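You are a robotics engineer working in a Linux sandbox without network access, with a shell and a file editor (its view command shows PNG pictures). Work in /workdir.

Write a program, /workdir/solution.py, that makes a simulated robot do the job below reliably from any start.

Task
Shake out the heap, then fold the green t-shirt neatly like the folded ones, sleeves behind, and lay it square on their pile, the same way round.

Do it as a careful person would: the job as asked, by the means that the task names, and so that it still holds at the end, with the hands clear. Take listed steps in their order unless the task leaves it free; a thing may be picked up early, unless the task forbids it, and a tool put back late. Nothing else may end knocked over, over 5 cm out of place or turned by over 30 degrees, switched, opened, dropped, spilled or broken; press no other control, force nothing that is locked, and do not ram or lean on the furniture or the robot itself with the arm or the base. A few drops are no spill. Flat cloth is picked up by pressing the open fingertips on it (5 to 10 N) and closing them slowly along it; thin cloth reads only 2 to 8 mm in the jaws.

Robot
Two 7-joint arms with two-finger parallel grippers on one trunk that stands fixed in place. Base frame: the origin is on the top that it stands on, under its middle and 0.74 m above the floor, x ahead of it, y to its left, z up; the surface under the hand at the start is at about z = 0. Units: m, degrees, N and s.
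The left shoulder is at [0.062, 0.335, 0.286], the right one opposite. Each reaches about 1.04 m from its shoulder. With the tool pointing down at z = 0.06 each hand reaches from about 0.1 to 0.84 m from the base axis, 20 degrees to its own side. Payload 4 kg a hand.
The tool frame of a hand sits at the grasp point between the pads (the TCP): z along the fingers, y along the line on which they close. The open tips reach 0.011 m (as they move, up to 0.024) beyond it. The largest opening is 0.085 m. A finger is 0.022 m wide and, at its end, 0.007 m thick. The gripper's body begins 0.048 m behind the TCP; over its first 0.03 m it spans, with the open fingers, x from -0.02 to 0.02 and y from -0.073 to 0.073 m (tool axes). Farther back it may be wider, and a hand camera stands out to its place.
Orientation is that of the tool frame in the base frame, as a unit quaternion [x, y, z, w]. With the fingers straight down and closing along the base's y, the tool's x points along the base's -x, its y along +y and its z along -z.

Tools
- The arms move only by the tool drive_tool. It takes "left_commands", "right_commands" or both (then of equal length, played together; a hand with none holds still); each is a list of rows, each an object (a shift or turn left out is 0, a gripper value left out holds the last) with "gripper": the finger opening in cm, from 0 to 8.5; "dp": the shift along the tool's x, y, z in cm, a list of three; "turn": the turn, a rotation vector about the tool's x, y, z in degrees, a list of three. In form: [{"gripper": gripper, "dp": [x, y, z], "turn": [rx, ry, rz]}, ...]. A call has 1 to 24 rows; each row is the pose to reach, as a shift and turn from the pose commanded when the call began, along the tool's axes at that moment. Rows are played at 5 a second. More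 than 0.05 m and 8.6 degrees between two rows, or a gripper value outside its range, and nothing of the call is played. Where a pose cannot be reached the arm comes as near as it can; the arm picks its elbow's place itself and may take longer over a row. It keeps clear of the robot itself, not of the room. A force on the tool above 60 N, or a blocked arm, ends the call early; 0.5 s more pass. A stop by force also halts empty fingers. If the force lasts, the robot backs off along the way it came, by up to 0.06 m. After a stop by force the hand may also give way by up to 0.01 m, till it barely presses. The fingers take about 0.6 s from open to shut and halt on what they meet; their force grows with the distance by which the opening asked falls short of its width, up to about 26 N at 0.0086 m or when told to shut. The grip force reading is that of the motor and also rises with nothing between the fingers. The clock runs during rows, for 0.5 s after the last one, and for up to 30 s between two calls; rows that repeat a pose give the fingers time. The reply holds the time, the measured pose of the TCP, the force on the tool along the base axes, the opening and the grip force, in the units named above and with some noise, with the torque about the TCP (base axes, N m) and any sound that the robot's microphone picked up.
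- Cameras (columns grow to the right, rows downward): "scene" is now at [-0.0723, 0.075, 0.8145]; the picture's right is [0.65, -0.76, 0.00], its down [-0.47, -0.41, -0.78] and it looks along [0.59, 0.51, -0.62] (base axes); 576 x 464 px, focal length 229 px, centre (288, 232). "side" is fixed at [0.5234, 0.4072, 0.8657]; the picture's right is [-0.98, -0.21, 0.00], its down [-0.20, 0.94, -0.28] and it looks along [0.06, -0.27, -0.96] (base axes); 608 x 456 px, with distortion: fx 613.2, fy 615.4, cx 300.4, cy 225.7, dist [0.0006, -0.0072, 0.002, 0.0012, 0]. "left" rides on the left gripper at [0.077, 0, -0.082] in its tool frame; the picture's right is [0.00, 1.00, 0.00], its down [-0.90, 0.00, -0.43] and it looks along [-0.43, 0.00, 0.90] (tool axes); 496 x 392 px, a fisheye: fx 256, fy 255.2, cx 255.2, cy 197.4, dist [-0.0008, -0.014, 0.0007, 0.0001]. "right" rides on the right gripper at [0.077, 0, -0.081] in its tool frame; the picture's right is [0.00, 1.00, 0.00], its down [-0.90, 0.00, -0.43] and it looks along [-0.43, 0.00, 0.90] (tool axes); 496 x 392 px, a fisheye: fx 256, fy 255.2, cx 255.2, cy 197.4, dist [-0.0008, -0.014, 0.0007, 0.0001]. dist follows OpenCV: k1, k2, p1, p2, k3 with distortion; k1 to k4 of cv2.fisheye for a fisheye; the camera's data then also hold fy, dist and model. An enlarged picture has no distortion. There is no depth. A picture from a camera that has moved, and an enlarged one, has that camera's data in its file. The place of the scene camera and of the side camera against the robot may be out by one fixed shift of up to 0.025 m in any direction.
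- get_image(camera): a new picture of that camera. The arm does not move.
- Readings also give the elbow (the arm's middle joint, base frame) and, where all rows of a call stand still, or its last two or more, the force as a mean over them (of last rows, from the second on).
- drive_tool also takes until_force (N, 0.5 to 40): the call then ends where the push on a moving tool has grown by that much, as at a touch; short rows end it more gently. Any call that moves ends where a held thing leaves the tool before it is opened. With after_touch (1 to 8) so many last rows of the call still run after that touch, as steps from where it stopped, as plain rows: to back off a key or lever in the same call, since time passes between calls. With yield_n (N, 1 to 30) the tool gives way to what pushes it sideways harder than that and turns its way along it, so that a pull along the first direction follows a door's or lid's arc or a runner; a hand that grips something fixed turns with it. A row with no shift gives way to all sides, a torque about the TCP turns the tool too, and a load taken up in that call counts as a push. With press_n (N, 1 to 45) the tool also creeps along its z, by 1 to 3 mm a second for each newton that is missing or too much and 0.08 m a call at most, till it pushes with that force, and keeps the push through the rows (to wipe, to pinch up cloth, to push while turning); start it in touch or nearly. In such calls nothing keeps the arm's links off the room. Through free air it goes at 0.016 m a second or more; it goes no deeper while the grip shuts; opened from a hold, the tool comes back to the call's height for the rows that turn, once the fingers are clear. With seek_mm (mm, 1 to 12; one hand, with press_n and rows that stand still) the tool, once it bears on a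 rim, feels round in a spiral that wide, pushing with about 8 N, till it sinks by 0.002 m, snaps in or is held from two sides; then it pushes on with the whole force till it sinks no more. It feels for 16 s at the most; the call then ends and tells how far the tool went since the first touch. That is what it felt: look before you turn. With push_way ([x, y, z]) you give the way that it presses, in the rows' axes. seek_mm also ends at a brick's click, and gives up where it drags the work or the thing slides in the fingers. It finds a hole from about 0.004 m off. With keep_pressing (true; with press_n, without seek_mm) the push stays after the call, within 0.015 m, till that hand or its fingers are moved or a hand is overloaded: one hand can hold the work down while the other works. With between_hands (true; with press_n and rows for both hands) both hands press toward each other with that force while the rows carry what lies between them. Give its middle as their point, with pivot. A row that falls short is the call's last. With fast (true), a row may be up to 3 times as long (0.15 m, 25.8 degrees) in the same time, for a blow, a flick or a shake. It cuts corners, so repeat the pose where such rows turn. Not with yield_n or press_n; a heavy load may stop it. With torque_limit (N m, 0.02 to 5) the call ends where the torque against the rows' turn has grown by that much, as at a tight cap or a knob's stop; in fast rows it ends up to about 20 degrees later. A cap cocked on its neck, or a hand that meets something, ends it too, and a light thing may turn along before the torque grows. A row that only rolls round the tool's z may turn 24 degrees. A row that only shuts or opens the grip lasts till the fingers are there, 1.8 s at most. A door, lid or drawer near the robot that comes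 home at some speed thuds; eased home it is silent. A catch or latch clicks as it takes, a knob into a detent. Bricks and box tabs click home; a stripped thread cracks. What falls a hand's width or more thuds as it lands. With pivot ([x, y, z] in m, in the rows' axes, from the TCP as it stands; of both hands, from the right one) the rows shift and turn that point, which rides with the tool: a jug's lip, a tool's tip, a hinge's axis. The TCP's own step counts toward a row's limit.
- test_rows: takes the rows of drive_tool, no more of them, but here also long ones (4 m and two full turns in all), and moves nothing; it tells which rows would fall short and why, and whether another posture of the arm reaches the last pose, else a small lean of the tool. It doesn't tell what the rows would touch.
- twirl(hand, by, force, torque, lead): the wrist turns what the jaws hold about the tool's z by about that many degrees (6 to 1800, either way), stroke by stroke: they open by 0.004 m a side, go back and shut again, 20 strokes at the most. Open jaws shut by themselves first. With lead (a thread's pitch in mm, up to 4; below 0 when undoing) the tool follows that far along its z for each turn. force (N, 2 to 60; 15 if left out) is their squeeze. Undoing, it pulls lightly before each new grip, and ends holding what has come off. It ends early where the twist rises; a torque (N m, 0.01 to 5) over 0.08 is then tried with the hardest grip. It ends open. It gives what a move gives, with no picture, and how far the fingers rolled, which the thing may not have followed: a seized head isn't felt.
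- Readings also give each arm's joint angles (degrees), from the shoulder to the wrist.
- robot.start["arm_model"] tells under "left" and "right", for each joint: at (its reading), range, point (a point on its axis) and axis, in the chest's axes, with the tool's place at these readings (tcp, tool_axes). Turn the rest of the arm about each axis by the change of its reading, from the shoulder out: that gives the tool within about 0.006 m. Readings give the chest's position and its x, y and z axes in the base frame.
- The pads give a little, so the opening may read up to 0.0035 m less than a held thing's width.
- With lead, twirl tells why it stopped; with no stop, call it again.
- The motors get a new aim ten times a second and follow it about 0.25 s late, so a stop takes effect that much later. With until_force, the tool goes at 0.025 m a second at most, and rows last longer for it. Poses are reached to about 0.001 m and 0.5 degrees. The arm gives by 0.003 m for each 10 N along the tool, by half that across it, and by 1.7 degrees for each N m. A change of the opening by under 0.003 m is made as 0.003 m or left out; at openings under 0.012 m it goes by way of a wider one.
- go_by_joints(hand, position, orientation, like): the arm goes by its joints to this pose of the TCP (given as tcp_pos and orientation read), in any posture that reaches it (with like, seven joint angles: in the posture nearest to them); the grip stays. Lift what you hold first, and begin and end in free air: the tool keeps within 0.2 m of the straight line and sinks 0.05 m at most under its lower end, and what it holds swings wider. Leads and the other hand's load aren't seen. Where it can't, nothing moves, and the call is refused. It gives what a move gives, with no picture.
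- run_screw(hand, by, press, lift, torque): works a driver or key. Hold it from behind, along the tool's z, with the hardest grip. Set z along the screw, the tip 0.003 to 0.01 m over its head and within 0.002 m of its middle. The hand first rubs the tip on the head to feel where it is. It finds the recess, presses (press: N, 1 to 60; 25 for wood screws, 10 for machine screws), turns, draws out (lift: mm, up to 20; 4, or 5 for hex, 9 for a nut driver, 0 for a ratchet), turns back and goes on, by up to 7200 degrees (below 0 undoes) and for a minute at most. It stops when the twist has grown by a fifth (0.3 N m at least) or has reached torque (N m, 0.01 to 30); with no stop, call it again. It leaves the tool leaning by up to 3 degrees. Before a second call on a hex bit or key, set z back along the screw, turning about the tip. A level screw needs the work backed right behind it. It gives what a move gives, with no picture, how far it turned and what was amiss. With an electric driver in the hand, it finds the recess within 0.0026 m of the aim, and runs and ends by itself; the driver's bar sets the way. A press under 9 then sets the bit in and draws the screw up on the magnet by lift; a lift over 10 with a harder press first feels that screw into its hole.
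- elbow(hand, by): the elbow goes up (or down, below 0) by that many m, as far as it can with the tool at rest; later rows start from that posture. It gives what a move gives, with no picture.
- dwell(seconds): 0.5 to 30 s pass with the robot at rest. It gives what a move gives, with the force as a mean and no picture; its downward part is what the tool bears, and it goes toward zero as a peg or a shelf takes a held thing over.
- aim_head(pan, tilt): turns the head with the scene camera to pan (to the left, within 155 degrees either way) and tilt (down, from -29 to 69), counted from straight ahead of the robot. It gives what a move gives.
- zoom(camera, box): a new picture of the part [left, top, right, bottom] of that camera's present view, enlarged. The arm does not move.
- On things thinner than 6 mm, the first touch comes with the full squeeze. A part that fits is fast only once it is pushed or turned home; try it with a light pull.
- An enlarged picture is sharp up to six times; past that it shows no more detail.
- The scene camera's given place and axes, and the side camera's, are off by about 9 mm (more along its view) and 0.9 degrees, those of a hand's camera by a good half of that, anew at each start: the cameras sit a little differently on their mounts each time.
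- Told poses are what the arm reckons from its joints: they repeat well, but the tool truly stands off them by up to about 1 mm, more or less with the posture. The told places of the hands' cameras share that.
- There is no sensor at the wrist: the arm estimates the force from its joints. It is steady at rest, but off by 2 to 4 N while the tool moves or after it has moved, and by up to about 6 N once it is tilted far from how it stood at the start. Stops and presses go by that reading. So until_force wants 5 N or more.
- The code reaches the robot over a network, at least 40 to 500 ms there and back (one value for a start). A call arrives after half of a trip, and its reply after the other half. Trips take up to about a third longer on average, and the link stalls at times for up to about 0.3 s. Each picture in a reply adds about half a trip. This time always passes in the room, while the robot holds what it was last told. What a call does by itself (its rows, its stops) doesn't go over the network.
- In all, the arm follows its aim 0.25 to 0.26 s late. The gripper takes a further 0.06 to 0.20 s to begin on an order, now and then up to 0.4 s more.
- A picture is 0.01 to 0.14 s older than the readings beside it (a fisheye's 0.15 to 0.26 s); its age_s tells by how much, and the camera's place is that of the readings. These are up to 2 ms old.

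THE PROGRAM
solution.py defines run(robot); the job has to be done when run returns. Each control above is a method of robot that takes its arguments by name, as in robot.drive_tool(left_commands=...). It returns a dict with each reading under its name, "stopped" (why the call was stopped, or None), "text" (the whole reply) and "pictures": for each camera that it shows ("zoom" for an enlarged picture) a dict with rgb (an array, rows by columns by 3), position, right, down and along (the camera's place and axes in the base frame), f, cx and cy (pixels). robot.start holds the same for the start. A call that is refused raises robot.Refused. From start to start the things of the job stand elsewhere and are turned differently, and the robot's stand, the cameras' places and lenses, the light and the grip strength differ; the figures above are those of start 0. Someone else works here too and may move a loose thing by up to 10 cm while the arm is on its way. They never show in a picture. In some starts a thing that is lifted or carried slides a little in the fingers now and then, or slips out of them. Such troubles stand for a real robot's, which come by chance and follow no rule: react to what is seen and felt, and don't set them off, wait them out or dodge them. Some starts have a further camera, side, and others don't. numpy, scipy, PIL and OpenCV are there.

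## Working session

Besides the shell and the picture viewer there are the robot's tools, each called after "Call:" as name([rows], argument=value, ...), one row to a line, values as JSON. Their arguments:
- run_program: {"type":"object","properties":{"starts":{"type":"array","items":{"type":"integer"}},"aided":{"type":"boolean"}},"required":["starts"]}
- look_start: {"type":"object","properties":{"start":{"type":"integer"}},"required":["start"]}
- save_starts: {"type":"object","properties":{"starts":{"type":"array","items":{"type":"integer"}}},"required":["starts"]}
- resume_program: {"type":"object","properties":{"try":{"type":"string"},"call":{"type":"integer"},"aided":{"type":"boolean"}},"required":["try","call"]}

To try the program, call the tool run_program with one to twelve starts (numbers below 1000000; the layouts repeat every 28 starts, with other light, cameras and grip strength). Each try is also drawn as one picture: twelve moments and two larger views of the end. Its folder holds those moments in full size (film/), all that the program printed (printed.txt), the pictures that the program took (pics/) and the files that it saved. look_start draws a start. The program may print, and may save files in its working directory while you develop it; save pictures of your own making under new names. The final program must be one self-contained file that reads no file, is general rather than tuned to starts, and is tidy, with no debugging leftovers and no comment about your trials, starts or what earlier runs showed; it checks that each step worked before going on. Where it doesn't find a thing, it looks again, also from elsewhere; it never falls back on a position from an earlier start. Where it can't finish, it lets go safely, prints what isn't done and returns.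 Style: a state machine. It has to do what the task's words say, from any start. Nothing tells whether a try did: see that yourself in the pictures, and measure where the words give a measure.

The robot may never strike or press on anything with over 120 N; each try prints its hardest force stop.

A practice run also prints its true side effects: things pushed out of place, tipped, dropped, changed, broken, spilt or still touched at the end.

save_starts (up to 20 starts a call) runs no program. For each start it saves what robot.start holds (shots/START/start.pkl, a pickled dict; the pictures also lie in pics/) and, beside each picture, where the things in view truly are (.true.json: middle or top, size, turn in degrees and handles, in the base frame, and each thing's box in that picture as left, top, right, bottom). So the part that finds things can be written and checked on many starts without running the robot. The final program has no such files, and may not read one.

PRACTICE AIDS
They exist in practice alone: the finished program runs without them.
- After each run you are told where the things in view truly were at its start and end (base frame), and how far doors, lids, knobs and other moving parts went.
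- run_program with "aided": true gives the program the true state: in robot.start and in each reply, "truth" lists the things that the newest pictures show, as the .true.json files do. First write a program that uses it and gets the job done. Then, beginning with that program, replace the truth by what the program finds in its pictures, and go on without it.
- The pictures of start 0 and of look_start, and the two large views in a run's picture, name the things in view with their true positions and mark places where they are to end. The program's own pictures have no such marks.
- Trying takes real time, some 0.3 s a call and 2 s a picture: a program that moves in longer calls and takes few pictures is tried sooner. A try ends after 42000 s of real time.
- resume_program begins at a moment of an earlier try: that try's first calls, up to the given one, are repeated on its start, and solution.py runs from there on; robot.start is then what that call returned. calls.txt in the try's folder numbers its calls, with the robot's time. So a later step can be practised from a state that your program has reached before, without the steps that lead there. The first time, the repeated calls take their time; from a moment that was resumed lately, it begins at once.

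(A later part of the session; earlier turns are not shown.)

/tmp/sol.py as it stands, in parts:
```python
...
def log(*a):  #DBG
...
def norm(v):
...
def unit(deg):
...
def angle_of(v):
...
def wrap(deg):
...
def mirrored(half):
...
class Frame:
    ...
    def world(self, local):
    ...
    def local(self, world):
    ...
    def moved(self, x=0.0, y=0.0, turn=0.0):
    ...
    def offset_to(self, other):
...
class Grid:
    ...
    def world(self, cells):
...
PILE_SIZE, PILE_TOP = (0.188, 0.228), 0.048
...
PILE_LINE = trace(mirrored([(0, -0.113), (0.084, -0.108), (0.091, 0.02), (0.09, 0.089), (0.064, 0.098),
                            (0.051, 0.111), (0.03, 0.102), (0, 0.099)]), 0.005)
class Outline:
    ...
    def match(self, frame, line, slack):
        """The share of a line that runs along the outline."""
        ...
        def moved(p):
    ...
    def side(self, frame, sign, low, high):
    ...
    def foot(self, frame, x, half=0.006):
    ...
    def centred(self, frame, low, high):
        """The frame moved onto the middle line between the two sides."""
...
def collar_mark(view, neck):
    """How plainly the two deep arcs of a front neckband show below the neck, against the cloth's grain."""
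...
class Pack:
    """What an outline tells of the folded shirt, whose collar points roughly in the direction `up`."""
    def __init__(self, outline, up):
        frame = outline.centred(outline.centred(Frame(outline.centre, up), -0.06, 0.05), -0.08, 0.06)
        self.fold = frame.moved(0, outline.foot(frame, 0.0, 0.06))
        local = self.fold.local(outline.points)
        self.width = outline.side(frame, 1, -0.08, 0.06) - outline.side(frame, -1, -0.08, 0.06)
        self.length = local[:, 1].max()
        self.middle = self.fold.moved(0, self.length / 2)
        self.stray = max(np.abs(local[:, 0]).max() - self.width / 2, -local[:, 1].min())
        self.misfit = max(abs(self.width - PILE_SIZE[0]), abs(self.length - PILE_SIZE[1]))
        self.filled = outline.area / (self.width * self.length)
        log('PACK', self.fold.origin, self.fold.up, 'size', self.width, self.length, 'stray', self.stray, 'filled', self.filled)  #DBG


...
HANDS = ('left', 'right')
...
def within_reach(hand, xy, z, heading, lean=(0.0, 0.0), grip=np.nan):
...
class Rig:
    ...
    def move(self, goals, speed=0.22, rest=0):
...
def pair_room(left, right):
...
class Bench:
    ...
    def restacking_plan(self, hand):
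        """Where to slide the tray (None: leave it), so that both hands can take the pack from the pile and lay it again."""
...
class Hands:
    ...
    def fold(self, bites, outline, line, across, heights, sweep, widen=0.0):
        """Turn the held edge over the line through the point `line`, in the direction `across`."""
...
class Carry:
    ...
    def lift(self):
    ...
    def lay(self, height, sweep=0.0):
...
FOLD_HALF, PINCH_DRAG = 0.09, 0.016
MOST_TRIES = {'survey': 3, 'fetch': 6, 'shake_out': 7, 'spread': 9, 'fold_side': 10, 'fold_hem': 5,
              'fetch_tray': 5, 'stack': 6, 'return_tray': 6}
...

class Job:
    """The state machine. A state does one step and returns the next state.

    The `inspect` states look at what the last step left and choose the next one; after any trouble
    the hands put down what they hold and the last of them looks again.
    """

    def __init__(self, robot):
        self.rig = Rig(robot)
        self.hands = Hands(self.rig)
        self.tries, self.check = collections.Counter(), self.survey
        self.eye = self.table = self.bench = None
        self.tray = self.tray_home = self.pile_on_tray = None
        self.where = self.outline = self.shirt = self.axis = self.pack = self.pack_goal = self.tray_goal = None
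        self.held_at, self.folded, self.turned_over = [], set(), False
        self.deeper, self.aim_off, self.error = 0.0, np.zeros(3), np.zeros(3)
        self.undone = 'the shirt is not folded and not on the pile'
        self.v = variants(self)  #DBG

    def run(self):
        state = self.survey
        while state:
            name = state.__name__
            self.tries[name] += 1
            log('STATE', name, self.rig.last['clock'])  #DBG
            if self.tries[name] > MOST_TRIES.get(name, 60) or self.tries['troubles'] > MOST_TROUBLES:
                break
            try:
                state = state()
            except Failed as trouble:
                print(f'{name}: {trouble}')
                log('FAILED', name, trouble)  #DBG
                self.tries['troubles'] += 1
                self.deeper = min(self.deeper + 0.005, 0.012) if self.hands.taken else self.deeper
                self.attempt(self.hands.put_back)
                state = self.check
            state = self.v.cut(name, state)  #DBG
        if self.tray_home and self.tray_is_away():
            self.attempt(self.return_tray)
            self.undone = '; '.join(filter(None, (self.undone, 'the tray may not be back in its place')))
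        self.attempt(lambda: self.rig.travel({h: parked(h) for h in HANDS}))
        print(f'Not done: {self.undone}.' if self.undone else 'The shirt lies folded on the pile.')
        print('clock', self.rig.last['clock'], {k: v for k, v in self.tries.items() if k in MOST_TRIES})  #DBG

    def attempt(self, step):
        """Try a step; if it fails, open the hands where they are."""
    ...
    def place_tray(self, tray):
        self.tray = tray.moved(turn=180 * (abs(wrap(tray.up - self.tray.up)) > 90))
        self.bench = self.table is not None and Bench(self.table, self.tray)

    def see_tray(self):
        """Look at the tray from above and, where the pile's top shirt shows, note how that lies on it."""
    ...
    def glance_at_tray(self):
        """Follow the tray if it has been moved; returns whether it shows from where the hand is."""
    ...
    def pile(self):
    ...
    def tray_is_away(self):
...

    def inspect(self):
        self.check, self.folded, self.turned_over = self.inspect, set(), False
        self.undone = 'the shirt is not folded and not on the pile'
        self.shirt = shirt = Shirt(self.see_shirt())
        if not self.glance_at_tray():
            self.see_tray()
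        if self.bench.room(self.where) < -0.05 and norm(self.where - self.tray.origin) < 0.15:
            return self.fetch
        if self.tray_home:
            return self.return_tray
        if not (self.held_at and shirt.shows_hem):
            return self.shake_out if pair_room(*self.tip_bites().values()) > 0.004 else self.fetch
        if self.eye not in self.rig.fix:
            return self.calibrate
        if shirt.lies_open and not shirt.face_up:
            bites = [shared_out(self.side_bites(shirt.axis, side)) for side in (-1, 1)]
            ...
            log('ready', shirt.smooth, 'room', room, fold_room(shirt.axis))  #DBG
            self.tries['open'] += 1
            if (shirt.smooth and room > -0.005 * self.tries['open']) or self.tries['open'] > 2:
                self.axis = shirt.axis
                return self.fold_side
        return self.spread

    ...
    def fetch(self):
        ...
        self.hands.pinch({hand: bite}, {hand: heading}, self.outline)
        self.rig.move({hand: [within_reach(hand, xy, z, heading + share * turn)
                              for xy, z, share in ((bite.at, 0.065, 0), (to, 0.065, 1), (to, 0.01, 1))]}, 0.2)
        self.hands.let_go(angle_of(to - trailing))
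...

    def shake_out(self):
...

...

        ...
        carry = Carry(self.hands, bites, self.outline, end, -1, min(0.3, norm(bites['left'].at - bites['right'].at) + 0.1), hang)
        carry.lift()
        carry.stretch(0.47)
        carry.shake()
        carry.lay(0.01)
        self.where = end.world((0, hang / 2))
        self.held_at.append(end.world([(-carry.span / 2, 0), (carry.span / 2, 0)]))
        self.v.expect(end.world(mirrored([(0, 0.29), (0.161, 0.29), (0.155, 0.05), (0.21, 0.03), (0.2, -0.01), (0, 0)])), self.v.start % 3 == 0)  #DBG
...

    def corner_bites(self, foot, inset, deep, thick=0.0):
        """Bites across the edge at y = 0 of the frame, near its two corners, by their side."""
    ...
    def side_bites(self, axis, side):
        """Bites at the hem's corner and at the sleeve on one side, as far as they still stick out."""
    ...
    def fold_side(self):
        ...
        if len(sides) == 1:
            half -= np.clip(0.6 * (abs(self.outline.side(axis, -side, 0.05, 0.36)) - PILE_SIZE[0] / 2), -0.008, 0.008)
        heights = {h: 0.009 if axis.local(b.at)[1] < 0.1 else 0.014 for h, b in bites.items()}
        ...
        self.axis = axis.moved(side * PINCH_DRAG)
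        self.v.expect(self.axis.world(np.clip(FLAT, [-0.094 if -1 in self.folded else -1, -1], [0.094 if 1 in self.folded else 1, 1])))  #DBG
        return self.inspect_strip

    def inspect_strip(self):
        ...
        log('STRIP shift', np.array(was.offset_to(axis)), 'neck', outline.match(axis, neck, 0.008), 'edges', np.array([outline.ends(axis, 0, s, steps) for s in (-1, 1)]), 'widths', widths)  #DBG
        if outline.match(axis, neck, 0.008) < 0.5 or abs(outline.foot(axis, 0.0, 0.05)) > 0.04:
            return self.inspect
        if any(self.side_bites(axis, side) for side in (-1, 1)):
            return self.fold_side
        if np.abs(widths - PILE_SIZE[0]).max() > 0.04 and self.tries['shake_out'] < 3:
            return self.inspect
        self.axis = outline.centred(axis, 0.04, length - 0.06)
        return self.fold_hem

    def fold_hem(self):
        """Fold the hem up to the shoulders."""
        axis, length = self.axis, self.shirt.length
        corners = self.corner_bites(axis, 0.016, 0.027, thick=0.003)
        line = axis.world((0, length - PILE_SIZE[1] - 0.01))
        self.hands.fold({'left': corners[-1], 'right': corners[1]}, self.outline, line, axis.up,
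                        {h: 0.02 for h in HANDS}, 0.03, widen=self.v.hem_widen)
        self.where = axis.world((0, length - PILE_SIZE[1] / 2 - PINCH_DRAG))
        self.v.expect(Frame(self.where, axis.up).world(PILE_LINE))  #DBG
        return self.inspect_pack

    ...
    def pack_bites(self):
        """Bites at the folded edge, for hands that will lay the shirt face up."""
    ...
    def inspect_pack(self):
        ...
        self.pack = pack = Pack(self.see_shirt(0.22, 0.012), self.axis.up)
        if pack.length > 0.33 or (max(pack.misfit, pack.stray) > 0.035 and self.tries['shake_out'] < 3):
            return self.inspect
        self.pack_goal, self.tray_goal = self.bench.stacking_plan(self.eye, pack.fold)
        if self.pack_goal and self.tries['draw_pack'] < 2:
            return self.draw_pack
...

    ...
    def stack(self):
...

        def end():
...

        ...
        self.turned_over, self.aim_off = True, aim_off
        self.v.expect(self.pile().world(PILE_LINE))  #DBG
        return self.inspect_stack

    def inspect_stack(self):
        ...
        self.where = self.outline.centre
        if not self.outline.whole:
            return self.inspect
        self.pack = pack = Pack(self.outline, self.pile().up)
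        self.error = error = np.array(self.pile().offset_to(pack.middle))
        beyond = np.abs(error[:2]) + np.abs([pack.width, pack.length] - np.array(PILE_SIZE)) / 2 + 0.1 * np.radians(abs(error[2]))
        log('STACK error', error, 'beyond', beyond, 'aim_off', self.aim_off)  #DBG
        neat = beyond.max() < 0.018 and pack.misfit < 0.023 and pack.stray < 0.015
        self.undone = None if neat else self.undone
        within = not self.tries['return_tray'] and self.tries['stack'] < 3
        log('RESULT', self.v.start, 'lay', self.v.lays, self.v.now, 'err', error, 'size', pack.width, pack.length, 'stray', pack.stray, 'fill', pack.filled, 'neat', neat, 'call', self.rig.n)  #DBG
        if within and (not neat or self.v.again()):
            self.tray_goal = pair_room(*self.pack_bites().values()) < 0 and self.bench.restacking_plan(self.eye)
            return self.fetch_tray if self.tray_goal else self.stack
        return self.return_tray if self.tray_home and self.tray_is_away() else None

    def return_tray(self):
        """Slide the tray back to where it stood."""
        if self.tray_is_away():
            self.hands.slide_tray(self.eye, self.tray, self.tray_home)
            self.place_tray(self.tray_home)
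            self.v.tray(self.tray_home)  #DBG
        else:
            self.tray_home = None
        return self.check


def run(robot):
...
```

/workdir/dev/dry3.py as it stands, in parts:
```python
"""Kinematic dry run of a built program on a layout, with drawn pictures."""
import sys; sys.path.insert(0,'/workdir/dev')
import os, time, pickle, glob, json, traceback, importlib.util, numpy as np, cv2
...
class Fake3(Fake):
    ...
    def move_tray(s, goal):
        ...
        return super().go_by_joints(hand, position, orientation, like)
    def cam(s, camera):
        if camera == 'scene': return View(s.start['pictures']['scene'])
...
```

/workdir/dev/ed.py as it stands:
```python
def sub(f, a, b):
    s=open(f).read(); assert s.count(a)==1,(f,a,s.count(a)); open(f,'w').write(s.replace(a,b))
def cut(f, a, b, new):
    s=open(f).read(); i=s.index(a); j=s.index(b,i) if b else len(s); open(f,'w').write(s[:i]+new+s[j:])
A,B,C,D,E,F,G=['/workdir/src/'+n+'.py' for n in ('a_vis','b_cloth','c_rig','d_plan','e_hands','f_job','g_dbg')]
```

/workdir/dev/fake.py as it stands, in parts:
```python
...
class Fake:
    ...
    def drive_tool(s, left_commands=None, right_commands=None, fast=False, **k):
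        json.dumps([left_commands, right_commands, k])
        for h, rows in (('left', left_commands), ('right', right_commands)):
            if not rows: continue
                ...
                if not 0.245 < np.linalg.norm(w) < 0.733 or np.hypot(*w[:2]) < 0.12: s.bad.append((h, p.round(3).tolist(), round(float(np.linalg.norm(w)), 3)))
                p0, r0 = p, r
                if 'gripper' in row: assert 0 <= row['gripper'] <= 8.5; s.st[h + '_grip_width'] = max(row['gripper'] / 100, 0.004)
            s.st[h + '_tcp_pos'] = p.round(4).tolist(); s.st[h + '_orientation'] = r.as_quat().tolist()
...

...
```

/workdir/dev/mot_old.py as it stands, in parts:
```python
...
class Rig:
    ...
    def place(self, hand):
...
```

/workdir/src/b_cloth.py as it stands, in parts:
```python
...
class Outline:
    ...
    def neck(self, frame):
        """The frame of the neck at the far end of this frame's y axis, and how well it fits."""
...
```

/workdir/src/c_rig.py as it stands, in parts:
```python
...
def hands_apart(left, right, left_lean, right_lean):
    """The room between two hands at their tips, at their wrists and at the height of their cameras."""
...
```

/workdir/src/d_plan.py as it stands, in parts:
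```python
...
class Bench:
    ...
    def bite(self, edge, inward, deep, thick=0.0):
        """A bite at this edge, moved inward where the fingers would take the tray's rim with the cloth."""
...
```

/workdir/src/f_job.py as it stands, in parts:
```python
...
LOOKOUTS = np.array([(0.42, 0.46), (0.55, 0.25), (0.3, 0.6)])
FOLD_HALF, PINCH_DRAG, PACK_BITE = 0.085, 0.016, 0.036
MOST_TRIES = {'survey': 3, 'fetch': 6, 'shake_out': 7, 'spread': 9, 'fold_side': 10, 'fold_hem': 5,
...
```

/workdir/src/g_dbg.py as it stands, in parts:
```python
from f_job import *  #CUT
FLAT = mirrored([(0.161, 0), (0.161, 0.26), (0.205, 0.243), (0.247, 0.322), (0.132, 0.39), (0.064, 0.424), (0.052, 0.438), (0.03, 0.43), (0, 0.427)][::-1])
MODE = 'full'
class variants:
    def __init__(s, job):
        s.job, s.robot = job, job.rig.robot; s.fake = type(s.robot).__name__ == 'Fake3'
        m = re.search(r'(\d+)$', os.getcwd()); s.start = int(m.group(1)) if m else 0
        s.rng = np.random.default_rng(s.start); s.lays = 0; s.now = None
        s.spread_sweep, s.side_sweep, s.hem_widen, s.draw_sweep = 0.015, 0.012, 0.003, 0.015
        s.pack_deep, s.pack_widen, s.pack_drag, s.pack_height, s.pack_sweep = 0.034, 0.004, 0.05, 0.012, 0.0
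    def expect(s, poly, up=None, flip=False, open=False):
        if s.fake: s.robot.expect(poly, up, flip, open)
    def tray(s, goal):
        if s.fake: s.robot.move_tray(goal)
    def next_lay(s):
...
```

```bash
cd /workdir && cat > /tmp/e.py <<'E'
import sys; sys.path.insert(0,'/workdir/dev')
from ed import *
sub(B,"""        self.filled = outline.area / (self.width * self.length)
        log('PACK', self.fold.origin, self.fold.up, 'size', self.width, self.length, 'stray', self.stray, 'filled', self.filled)  #DBG
""","""        self.neck = outline.neck(self.fold)[0]
        self.off_middle = abs(self.fold.local(self.neck.origin)[0])
        log('PACK', self.fold.origin, self.fold.up, 'size', self.width, self.length, 'stray', self.stray, 'neck', self.fold.local(self.neck.origin)[0])  #DBG
""")
cut(F,"MOST_TRIES = ","class Job","""MOST_TRIES = {'survey': 3, 'fetch': 8, 'shake_out': 10, 'spread': 14, 'fold_side': 14, 'fold_hem': 8,
              'draw_pack': 8, 'fetch_tray': 8, 'stack': 8, 'return_tray': 8}
MOST_TROUBLES, MOST_ROUNDS = 16, 3


""")
cut(F,"                self.tries['troubles'] += 1","            state = self.v.cut","""                self.tries['troubles'] += 1
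                self.round['troubles'] += 1
                self.deeper = min(self.deeper + 0.005, 0.01) if self.hands.taken else self.deeper
                self.attempt(self.hands.put_back)
                stuck = self.round['troubles'] > 3 and self.check in (self.inspect_strip, self.inspect_pack)
                state = self.start_over if stuck else self.check
""")
sub(F,"self.tries, self.check = collections.Counter(), self.survey","self.tries, self.round, self.check = collections.Counter(), collections.Counter(), self.survey")
sub(F,"""        self.tray = tray.moved(turn=180 * (abs(wrap(tray.up - self.tray.up)) > 90))
""","""        if self.bench and not self.tray_home and norm(tray.origin - self.tray.origin) > 0.12:
            self.tray_home = self.tray
        self.tray = tray.moved(turn=180 * (abs(wrap(tray.up - self.tray.up)) > 90))
""")
sub(F,'''    def inspect(self):
        self.check, self.folded, self.turned_over = self.inspect, set(), False
        self.undone = 'the shirt is not folded and not on the pile'
        self.shirt''','''    def may_start_over(self):
        return self.tries['start_over'] < MOST_ROUNDS - 1

    def start_over(self):
        """Give up the folds that have been made."""
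        self.round.clear()
        self.folded, self.turned_over, self.deeper = set(), False, 0.0
        self.aim_off, self.error = np.zeros(3), np.zeros(3)
        self.undone = 'the shirt is not folded and not on the pile'
        return self.inspect

    def inspect(self):
        self.check = self.inspect
        self.shirt''')
sub(F,"""            self.tries['open'] += 1
            if (shirt.smooth and room > -0.005 * self.tries['open']) or self.tries['open'] > 2:
                self.axis = shirt.axis""","""            self.round['open'] += 1
            if (shirt.smooth and room > -0.005 * self.round['open']) or self.round['open'] > 2:
                self.axis, self.round['troubles'] = shirt.axis, 0""")
sub(F,"""        self.rig.move({hand: [within_reach(hand, xy, z, heading + share * turn)
                              for xy, z, share in ((bite.at, 0.065, 0), (to, 0.065, 1), (to, 0.01, 1))]}, 0.2)""","""        high = 0.065 + 3 * bite.floor
        self.rig.move({hand: [within_reach(hand, xy, z, heading + share * turn)
                              for xy, z, share in ((bite.at, high, 0), (to, high, 1), (to, 0.01, 1))]}, 0.2)""")
sub(F,"half -= np.clip(0.6 * (abs(self.outline.side(axis, -side, 0.05, 0.36)) - PILE_SIZE[0] / 2), -0.008, 0.008)","half -= np.clip(0.5 * (abs(self.outline.side(axis, -side, 0.05, 0.36)) - STRIP_WIDTH / 2), -0.006, 0.006)")
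sub(F,"FOLD_HALF, PINCH_DRAG, PACK_BITE = 0.085, 0.016, 0.036","STRIP_WIDTH, FOLD_HALF, PINCH_DRAG, PACK_BITE = 0.18, 0.085, 0.016, 0.036")
cut(F,"        if outline.match(axis, neck, 0.008) < 0.5","        line = axis.world((0, length - PILE",'''        if outline.match(axis, neck, 0.008) < 0.5 or abs(outline.foot(axis, 0.0, 0.05)) > 0.04:
            return self.start_over
        if any(self.side_bites(axis, side) for side in (-1, 1)):
            return self.fold_side if self.round['fold_side'] < 5 else self.start_over
        self.axis = outline.centred(axis, 0.04, length - 0.06)
        uneven = abs(np.median(widths) - STRIP_WIDTH) > 0.022 or np.abs(widths - STRIP_WIDTH).max() > 0.04
        if (uneven and self.may_start_over()) or pair_room(*self.hem_bites().values()) < -0.01:
            return self.start_over
        return self.fold_hem

    def hem_bites(self):
        corners = self.corner_bites(self.axis, 0.015, 0.032, thick=0.003)
        return {'left': corners[-1], 'right': corners[1]}

    def fold_hem(self):
        """Fold the hem up to the shoulders."""
        axis, length = self.axis, self.shirt.length
''')
sub(F,"line = axis.world((0, length - PILE_SIZE[1] - 0.01))","line = axis.world((0, length - PILE_SIZE[1] - 0.01))")
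sub(F,"""        self.hands.fold({'left': corners[-1], 'right': corners[1]}, self.outline, line, axis.up,
                        {h: 0.02 for h in HANDS}, sweep=0.03, widen=0.003)""","""        self.hands.fold(self.hem_bites(), self.outline, line, axis.up, {h: 0.02 for h in HANDS}, sweep=0.03, widen=0.003)""")
sub(F,"""            self.tries[name] += 1
""","""            self.tries[name] += 1
            self.round[name] += 1
""")
sub(F,"""        if pack.length > 0.33 or (max(pack.misfit, pack.stray) > 0.035 and self.tries['shake_out'] < 3):
            return self.inspect
""","""        untidy = max(pack.misfit, pack.off_middle) > 0.028 or pack.width > PILE_SIZE[0] + 0.02 or pack.stray > 0.016
        if pack.misfit > 0.06 or (untidy and self.may_start_over()):
            return self.start_over
""")
sub(F,"self.tries['draw_pack'] < 2","self.round['draw_pack'] < 2")
sub(F,"""        carry.lift()
        self.glance_at_tray()
        carry.end = end()
        carry.lay(0.012, sweep=0.025)
        self.turned_over, self.aim_off = True, aim_off
""","""        self.check = self.start_over
        carry.lift()
        self.glance_at_tray()
        carry.end = end()
        self.check, self.turned_over, self.aim_off = self.inspect_stack, True, aim_off
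        carry.lay(0.012, sweep=0.025)
""")
cut(F,"        if not self.outline.whole:\n            return self.inspect\n        self.pack = pack = Pack(self.outline, self.pile","    def return_tray",'''        if not self.outline.whole:
            return self.start_over
        self.pack = pack = Pack(self.outline, self.pile().up)
        self.error = error = np.array(self.pile().offset_to(pack.middle))
        beyond = np.abs(error[:2]) + np.abs([pack.width, pack.length] - np.array(PILE_SIZE)) / 2 + 0.1 * np.radians(abs(error[2]))
        shapely = pack.misfit < 0.026 and pack.stray < 0.016 and pack.off_middle < 0.028 and collar_mark(self.outline, pack.neck) > 1.9
        log('RESULT', self.v.start, 'lay', self.tries['stack'], 'err', error, 'size', pack.width, pack.length, 'stray', pack.stray, 'neck', pack.off_middle, 'mark', collar_mark(self.outline, pack.neck), 'beyond', beyond, 'shapely', shapely, 'call', self.rig.n)  #DBG
        shapely = shapely and not self.v.again()  #DBG
        if shapely and beyond.max() < 0.026:
            self.undone = None
        elif shapely and self.round['stack'] < 3:
            self.tray_goal = pair_room(*self.pack_bites().values()) < 0 and self.bench.restacking_plan(self.eye)
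            if self.tray_goal or pair_room(*self.pack_bites().values()) > -0.01:
                return self.fetch_tray if self.tray_goal else self.stack
        if self.undone and self.may_start_over():
            return self.start_over
        return self.put_away

    def put_away(self):
        """See that the tray is back in its place."""
        self.check = self.put_away
        if self.tray_home and self.round['put_away'] > 1:
            self.see_tray()
        return self.return_tray if self.tray_home and self.tray_is_away() else None

''')
open(G,'w').write('''from f_job import *  #CUT
FLAT = mirrored([(0.161, 0), (0.161, 0.26), (0.205, 0.243), (0.247, 0.322), (0.132, 0.39), (0.064, 0.424), (0.052, 0.438), (0.03, 0.43), (0, 0.427)][::-1])
MODE = 'full'
class variants:
    def __init__(s, job):
        s.job, s.robot = job, job.rig.robot; s.fake = type(s.robot).__name__ == 'Fake3'
        m = re.search(r'(\\d+)$', os.getcwd()); s.start = int(m.group(1)) if m else 0
    def expect(s, poly, up=None, flip=False, open=False):
        if s.fake: s.robot.expect(poly, up, flip, open)
    def tray(s, goal):
        if s.fake: s.robot.move_tray(goal)
    def again(s): return MODE == 'again' and s.job.tries['stack'] < 2
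    def cut(s, name, state): return state
''')
sub(F,"self.v.expect(self.pile().world(PILE_LINE))  #DBG","self.v.expect(self.pile().world(PILE_LINE), up=False)  #DBG")
sub(F,"[-0.094 if -1 in self.folded else -1, -1], [0.094 if 1 in self.folded else 1, 1]","[-0.088 if -1 in self.folded else -1, -1], [0.088 if 1 in self.folded else 1, 1]")
# wrists in the dry run
sub('/workdir/dev/fake.py',"        json.dumps([left_commands, right_commands, k])\n        for h, rows","        json.dumps([left_commands, right_commands, k]); s.way = {}\n        for h, rows")
sub('/workdir/dev/fake.py',"                p0, r0 = p, r\n","                p0, r0 = p, r; s.way.setdefault(h, []).append((p + 0.024 * r.apply([0, 0, 1]), r.apply([0, 0, 1])))\n")
sub('/workdir/dev/dry3.py',"    def cam(s, camera):","""    def drive_tool(s, **k):
        out = super().drive_tool(**k)
        if len(s.way) == 2:
            lean = lambda z: np.degrees(np.arccos(min(-z[2], 1))) * unit(angle_of(z))
            r = min((float(hands_apart(a[:2], b[:2], lean(za), lean(zb))), a.round(2).tolist(), b.round(2).tolist()) for (a, za), (b, zb) in zip(s.way['left'], s.way['right']))
            if r[0] < 0.0: S.log('!!! APART %.3f' % r[0], r[1], r[2], [l for l in open('debug.txt') if l.startswith('STATE')][-1].strip())
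        return out
    def cam(s, camera):""")
E
python3 /tmp/e.py && python3 dev/build.py /tmp/sol.py && time dev/dryall.sh '^(PLAN|FAILED|!!!|BITE|STATE start_over)' 0 7 10 22 1 2
```

```text
1625 lines
== start 0
The shirt lies folded on the pile.
clock 422.4 {'survey': 1, 'fetch': 1, 'shake_out': 1, 'spread': 3, 'fold_side': 2, 'fold_hem': 1, 'draw_pack': 1, 'fetch_tray': 1, 'stack': 1, 'return_tray': 1}
cpu 39.2 
BITE shifted 0.005
BITE shifted 0.005
PLAN shake 0.075 [0.2  0.09] -10.0
PLAN final 0.071 [ 0.245 -0.045] 40.0 side 1 span 0.3 rooms [0.038 0.045] 0.026
PLAN swap 0.071 [ 0.305 -0.09 ] 65.0 side -1 span 0.3 rooms [0.02  0.027] -0.024
PLAN final 0.071 [ 0.245 -0.045] 40.0 side 1 span 0.301 rooms [0.038 0.045] 0.026
PLAN stack 0.051 pack [ 0.067 -0.251 11.732] tray [  0.365   0.255 -98.8   -60.   ] room 0.018 0.182 16.07
PLAN stack 0.083 pack None tray [  0.365   0.255 -98.8   -60.   ] room 0.018 0.183 16.07
PLAN stack 0.118 pack None tray None room 0.017 0.183 16.0
== start 10
The shirt lies folded on the pile.
clock 313.0 {'survey': 1, 'shake_out': 1, 'spread': 1, 'fold_side': 2, 'fold_hem': 1, 'draw_pack': 1, 'fetch_tray': 1, 'stack': 1, 'return_tray': 1}
cpu 26.7 
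BITE shifted 0.035
BITE shifted 0.035
PLAN shake 0.073 [ 0.17  -0.045] 15.0
PLAN final 0.056 [ 0.32  -0.105] 55.0 side 1 span 0.299 rooms [0.037 0.017] 0.026
PLAN stack 0.048 pack [ 0.   -0.22  0.  ] tray [   0.365    0.285 -105.6    -70.   ] room 0.016 0.169 18.933
PLAN stack 0.08 pack None tray [   0.365    0.285 -105.6    -70.   ] room 0.016 0.169 18.933
PLAN stack 0.112 pack None tray None room 0.016 0.17 18.868
== start 1
The shirt lies folded on the pile.
clock 301.0 {'survey': 1, 'fetch': 1, 'shake_out': 1, 'spread': 1, 'fold_side': 2, 'fold_hem': 1, 'fetch_tray': 1, 'stack': 1, 'return_tray': 1}
cpu 27.5 
BITE shifted 0.03
BITE shifted 0.03
PLAN shake 0.072 [ 0.17  -0.075] 15.0
PLAN final 0.041 [ 0.215 -0.195] 50.0 side 1 span 0.3 rooms [0.016 0.023] 0.01
BITE shifted 0.005
BITE shifted 0.005
BITE shifted 0.005
PLAN stack 0.102 pack None tray [   0.65   -0.18 -147.6   -10.  ] room 0.017 0.172 12.0
PLAN stack 0.126 pack None tray None room 0.017 0.172 12.0
== start 7
The shirt lies folded on the pile.
clock 318.0 {'survey': 1, 'shake_out': 1, 'spread': 1, 'fold_side': 2, 'fold_hem': 1, 'draw_pack': 1, 'fetch_tray': 1, 'stack': 1, 'return_tray': 1}
cpu 30.2 
PLAN shake 0.057 [ 0.23 -0.18] 0.0
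PLAN final 0.037 [ 0.185 -0.015] -35.0 side 1 span 0.298 rooms [0.014 0.015] 0.012
BITE shifted 0.005
BITE shifted 0.005
BITE shifted 0.005
PLAN stack 0.074 pack [ 0.042 -0.042 12.546] tray [   0.395    0.15  -106.8    -20.   ] room 0.016 0.024 11.175
PLAN stack 0.101 pack None tray [   0.395    0.15  -106.8    -20.   ] room 0.016 0.024 11.175
PLAN stack 0.128 pack None tray None room 0.016 0.024 11.157
== start 22
The shirt lies folded on the pile.
clock 319.0 {'survey': 1, 'shake_out': 1, 'spread': 1, 'fold_side': 2, 'fold_hem': 1, 'draw_pack': 1, 'fetch_tray': 1, 'stack': 1, 'return_tray': 1}
cpu 24.5 
PLAN shake 0.065 [0.29 0.27] -50.0
PLAN final -0.029 [ 0.26 -0.03] 60.0 side 1 span 0.299 rooms [ 0.011 -0.005] 0.001
BITE shifted 0.075
BITE shifted 0.075
BITE shifted 0.06
BITE shifted 0.06
BITE shifted 0.06
PLAN stack 0.041 pack [ 0.   -0.26  0.  ] tray [   0.425    0.255 -118.     -80.   ] room 0.018 0.157 18.483
PLAN stack 0.074 pack None tray [   0.425    0.255 -118.     -80.   ] room 0.018 0.157 18.483
PLAN stack 0.11 pack None tray None room 0.019 0.158 20.0
== start 2
The shirt lies folded on the pile.
clock 338.8 {'survey': 1, 'shake_out': 1, 'spread': 1, 'fold_side': 2, 'fold_hem': 1, 'draw_pack': 1, 'fetch_tray': 1, 'stack': 1, 'return_tray': 1}
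cpu 31.3 
PLAN shake 0.071 [0.38 0.3 ] -50.0
PLAN final 0.066 [ 0.26  -0.015] 55.0 side 1 span 0.299 rooms [0.022 0.031] 0.018
PLAN stack 0.045 pack [-0.  -0.3  0. ] tray [   0.41    0.24 -119.6   -80.  ] room 0.018 0.154 15.884
PLAN stack 0.079 pack None tray [   0.41    0.24 -120.    -80.  ] room 0.017 0.154 15.938
PLAN stack 0.118 pack None tray None room 0.017 0.154 15.938
real	1m33.897s
user	2m52.167s
sys	0m6.066s
```

View /workdir/view/dry.png

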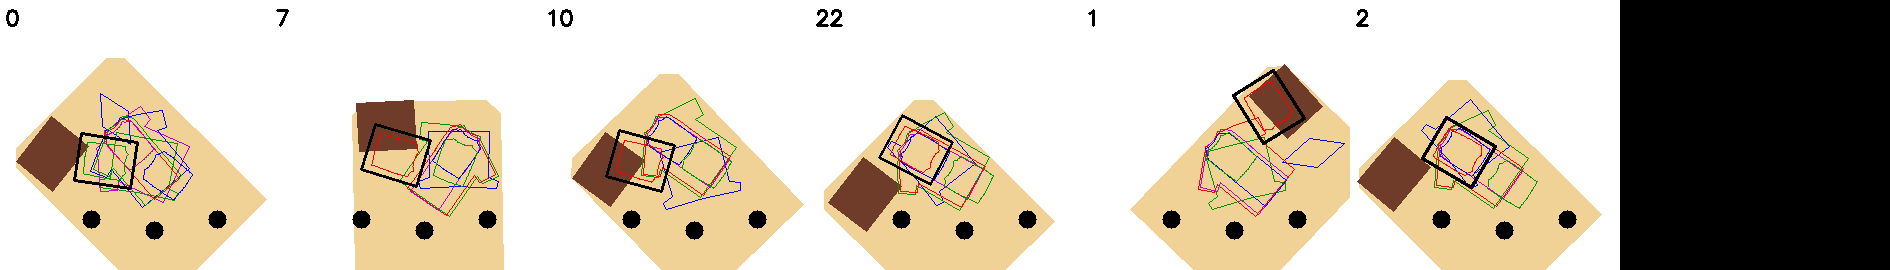

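```bash
cd /workdir && dev/dryall.sh '^(PLAN final|FAILED|!!!|BITE|STATE start_over)' 3 4 5 6 8 9 11 12 13 14 15 16 17 18 19 20 21 23 24 25 26 27 | grep -v "^The shirt lies\|^cpu\|^clock" | uniq | cut -c1-130
```

```text
== start 3
PLAN final 0.059 [ 0.29  -0.045] 55.0 side 1 span 0.299 rooms [0.023 0.023] 0.02
PLAN final 0.059 [ 0.29  -0.045] 55.0 side 1 span 0.301 rooms [0.023 0.023] 0.02
== start 5
PLAN final 0.063 [0.23  0.015] 50.0 side 1 span 0.299 rooms [0.017 0.031] 0.018
== start 8
PLAN final 0.035 [0.2 0. ] -40.0 side 1 span 0.299 rooms [0.011 0.015] 0.017
BITE shifted 0.005
== start 11
Not done: the tray may not be back in its place.
PLAN final 0.062 [0.23 0.03] 50.0 side 1 span 0.3 rooms [0.016 0.037] 0.017
== start 13
PLAN final 0.04 [ 0.275 -0.06 ] 55.0 side 1 span 0.299 rooms [0.028 0.009] 0.018
== start 15
PLAN final 0.047 [0.26 0.  ] 60.0 side 1 span 0.3 rooms [0.009 0.031] 0.011
PLAN final 0.047 [0.26 0.  ] 60.0 side 1 span 0.299 rooms [0.009 0.031] 0.011
!!! APART -0.028 [0.38, -0.09, 0.04] [0.12, 0.05, 0.04] STATE spread 129.9
== start 17
PLAN final 0.072 [0.23 0.  ] 35.0 side 1 span 0.3 rooms [0.034 0.051] 0.026
== start 19
PLAN final 0.07 [0.245 0.   ] 45.0 side 1 span 0.299 rooms [0.026 0.031] 0.022
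== start 21
PLAN final 0.03 [ 0.2   -0.015] -40.0 side 1 span 0.299 rooms [0.013 0.005] 0.017
PLAN final 0.019 [0.2 0. ] -45.0 side 1 span 0.3 rooms [0.002 0.015] 0.017
!!! APART -0.016 [0.09, -0.09, 0.02] [0.35, 0.06, 0.02] STATE spread 146.6
== start 24
Not done: the tray may not be back in its place.
PLAN final 0.071 [0.245 0.   ] 45.0 side 1 span 0.299 rooms [0.026 0.037] 0.022
PLAN final 0.071 [0.245 0.   ] 45.0 side 1 span 0.3 rooms [0.026 0.037] 0.022
== start 26
PLAN final 0.053 [0.245 0.   ] 50.0 side 1 span 0.299 rooms [0.021 0.017] 0.018
== start 4
!!! J7 right [51.501030413489374, 25, 0, 85, 0, 70, -171.5010304134894]
PLAN final 0.048 [0.245 0.   ] 45.0 side 1 span 0.298 rooms [0.026 0.009] 0.022
BITE shifted 0.01
== start 6
PLAN final 0.04 [ 0.2   -0.015] -40.0 side 1 span 0.299 rooms [0.013 0.015] 0.017
PLAN final 0.033 [ 0.2   -0.015] -35.0 side 1 span 0.3 rooms [0.015 0.005] 0.016
!!! APART -0.016 [0.09, -0.09, 0.02] [0.35, 0.06, 0.02] STATE spread 146.0
BITE shifted 0.035
== start 9
PLAN final 0.036 [0.2   0.015] -40.0 side 1 span 0.298 rooms [0.007 0.023] 0.016
PLAN final 0.026 [ 0.185 -0.015] -35.0 side 1 span 0.299 rooms [0.014 0.005] 0.012
!!! APART -0.016 [0.09, -0.09, 0.02] [0.35, 0.06, 0.02] STATE spread 145.8
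== start 12
PLAN final 0.052 [ 0.23  -0.195] 55.0 side 1 span 0.3 rooms [0.022 0.037] 0.007
== start 14
BITE shifted 0.02
PLAN final 0.047 [0.23  0.015] 55.0 side 1 span 0.3 rooms [0.009 0.031] 0.016
== start 16
PLAN final -0.038 [0.23 0.18] -60.0 side 1 span 0.3 rooms [ 0.013 -0.009] 0.008
PLAN final -0.038 [0.23 0.18] -60.0 side -1 span 0.299 rooms [ 0.013 -0.009] 0.008
== start 18
BITE shifted 0.005
PLAN final -0.015 [ 0.185 -0.015] -40.0 side 1 span 0.299 rooms [ 0.003 -0.005] 0.014
!!! APART -0.013 [0.08, -0.1, 0.02] [0.33, 0.05, 0.02] STATE spread 148.9
== start 20
PLAN final 0.044 [ 0.26  -0.015] 55.0 side 1 span 0.3 rooms [0.02  0.009] 0.018
BITE shifted 0.095
BITE shifted 0.085
== start 23
PLAN final 0.04 [ 0.29  -0.045] 55.0 side 1 span 0.299 rooms [0.023 0.005] 0.02
BITE shifted 0.085
BITE shifted 0.065
== start 25
PLAN final 0.059 [0.215 0.015] -40.0 side 1 span 0.298 rooms [0.023 0.025] 0.018
== start 27
BITE shifted 0.005
PLAN final 0.022 [0.245 0.165] -65.0 side 1 span 0.3 rooms [0.008 0.009] 0.009
!!! APART -0.018 [0.11, 0.12, 0.13] [0.17, -0.19, 0.13] STATE fold_side 245.7
!!! APART -0.013 [0.11, 0.12, 0.05] [0.17, -0.19, 0.05] STATE fold_side 245.7
!!! APART -0.012 [0.11, 0.12, 0.01] [0.17, -0.19, 0.03] STATE fold_side 245.7
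```

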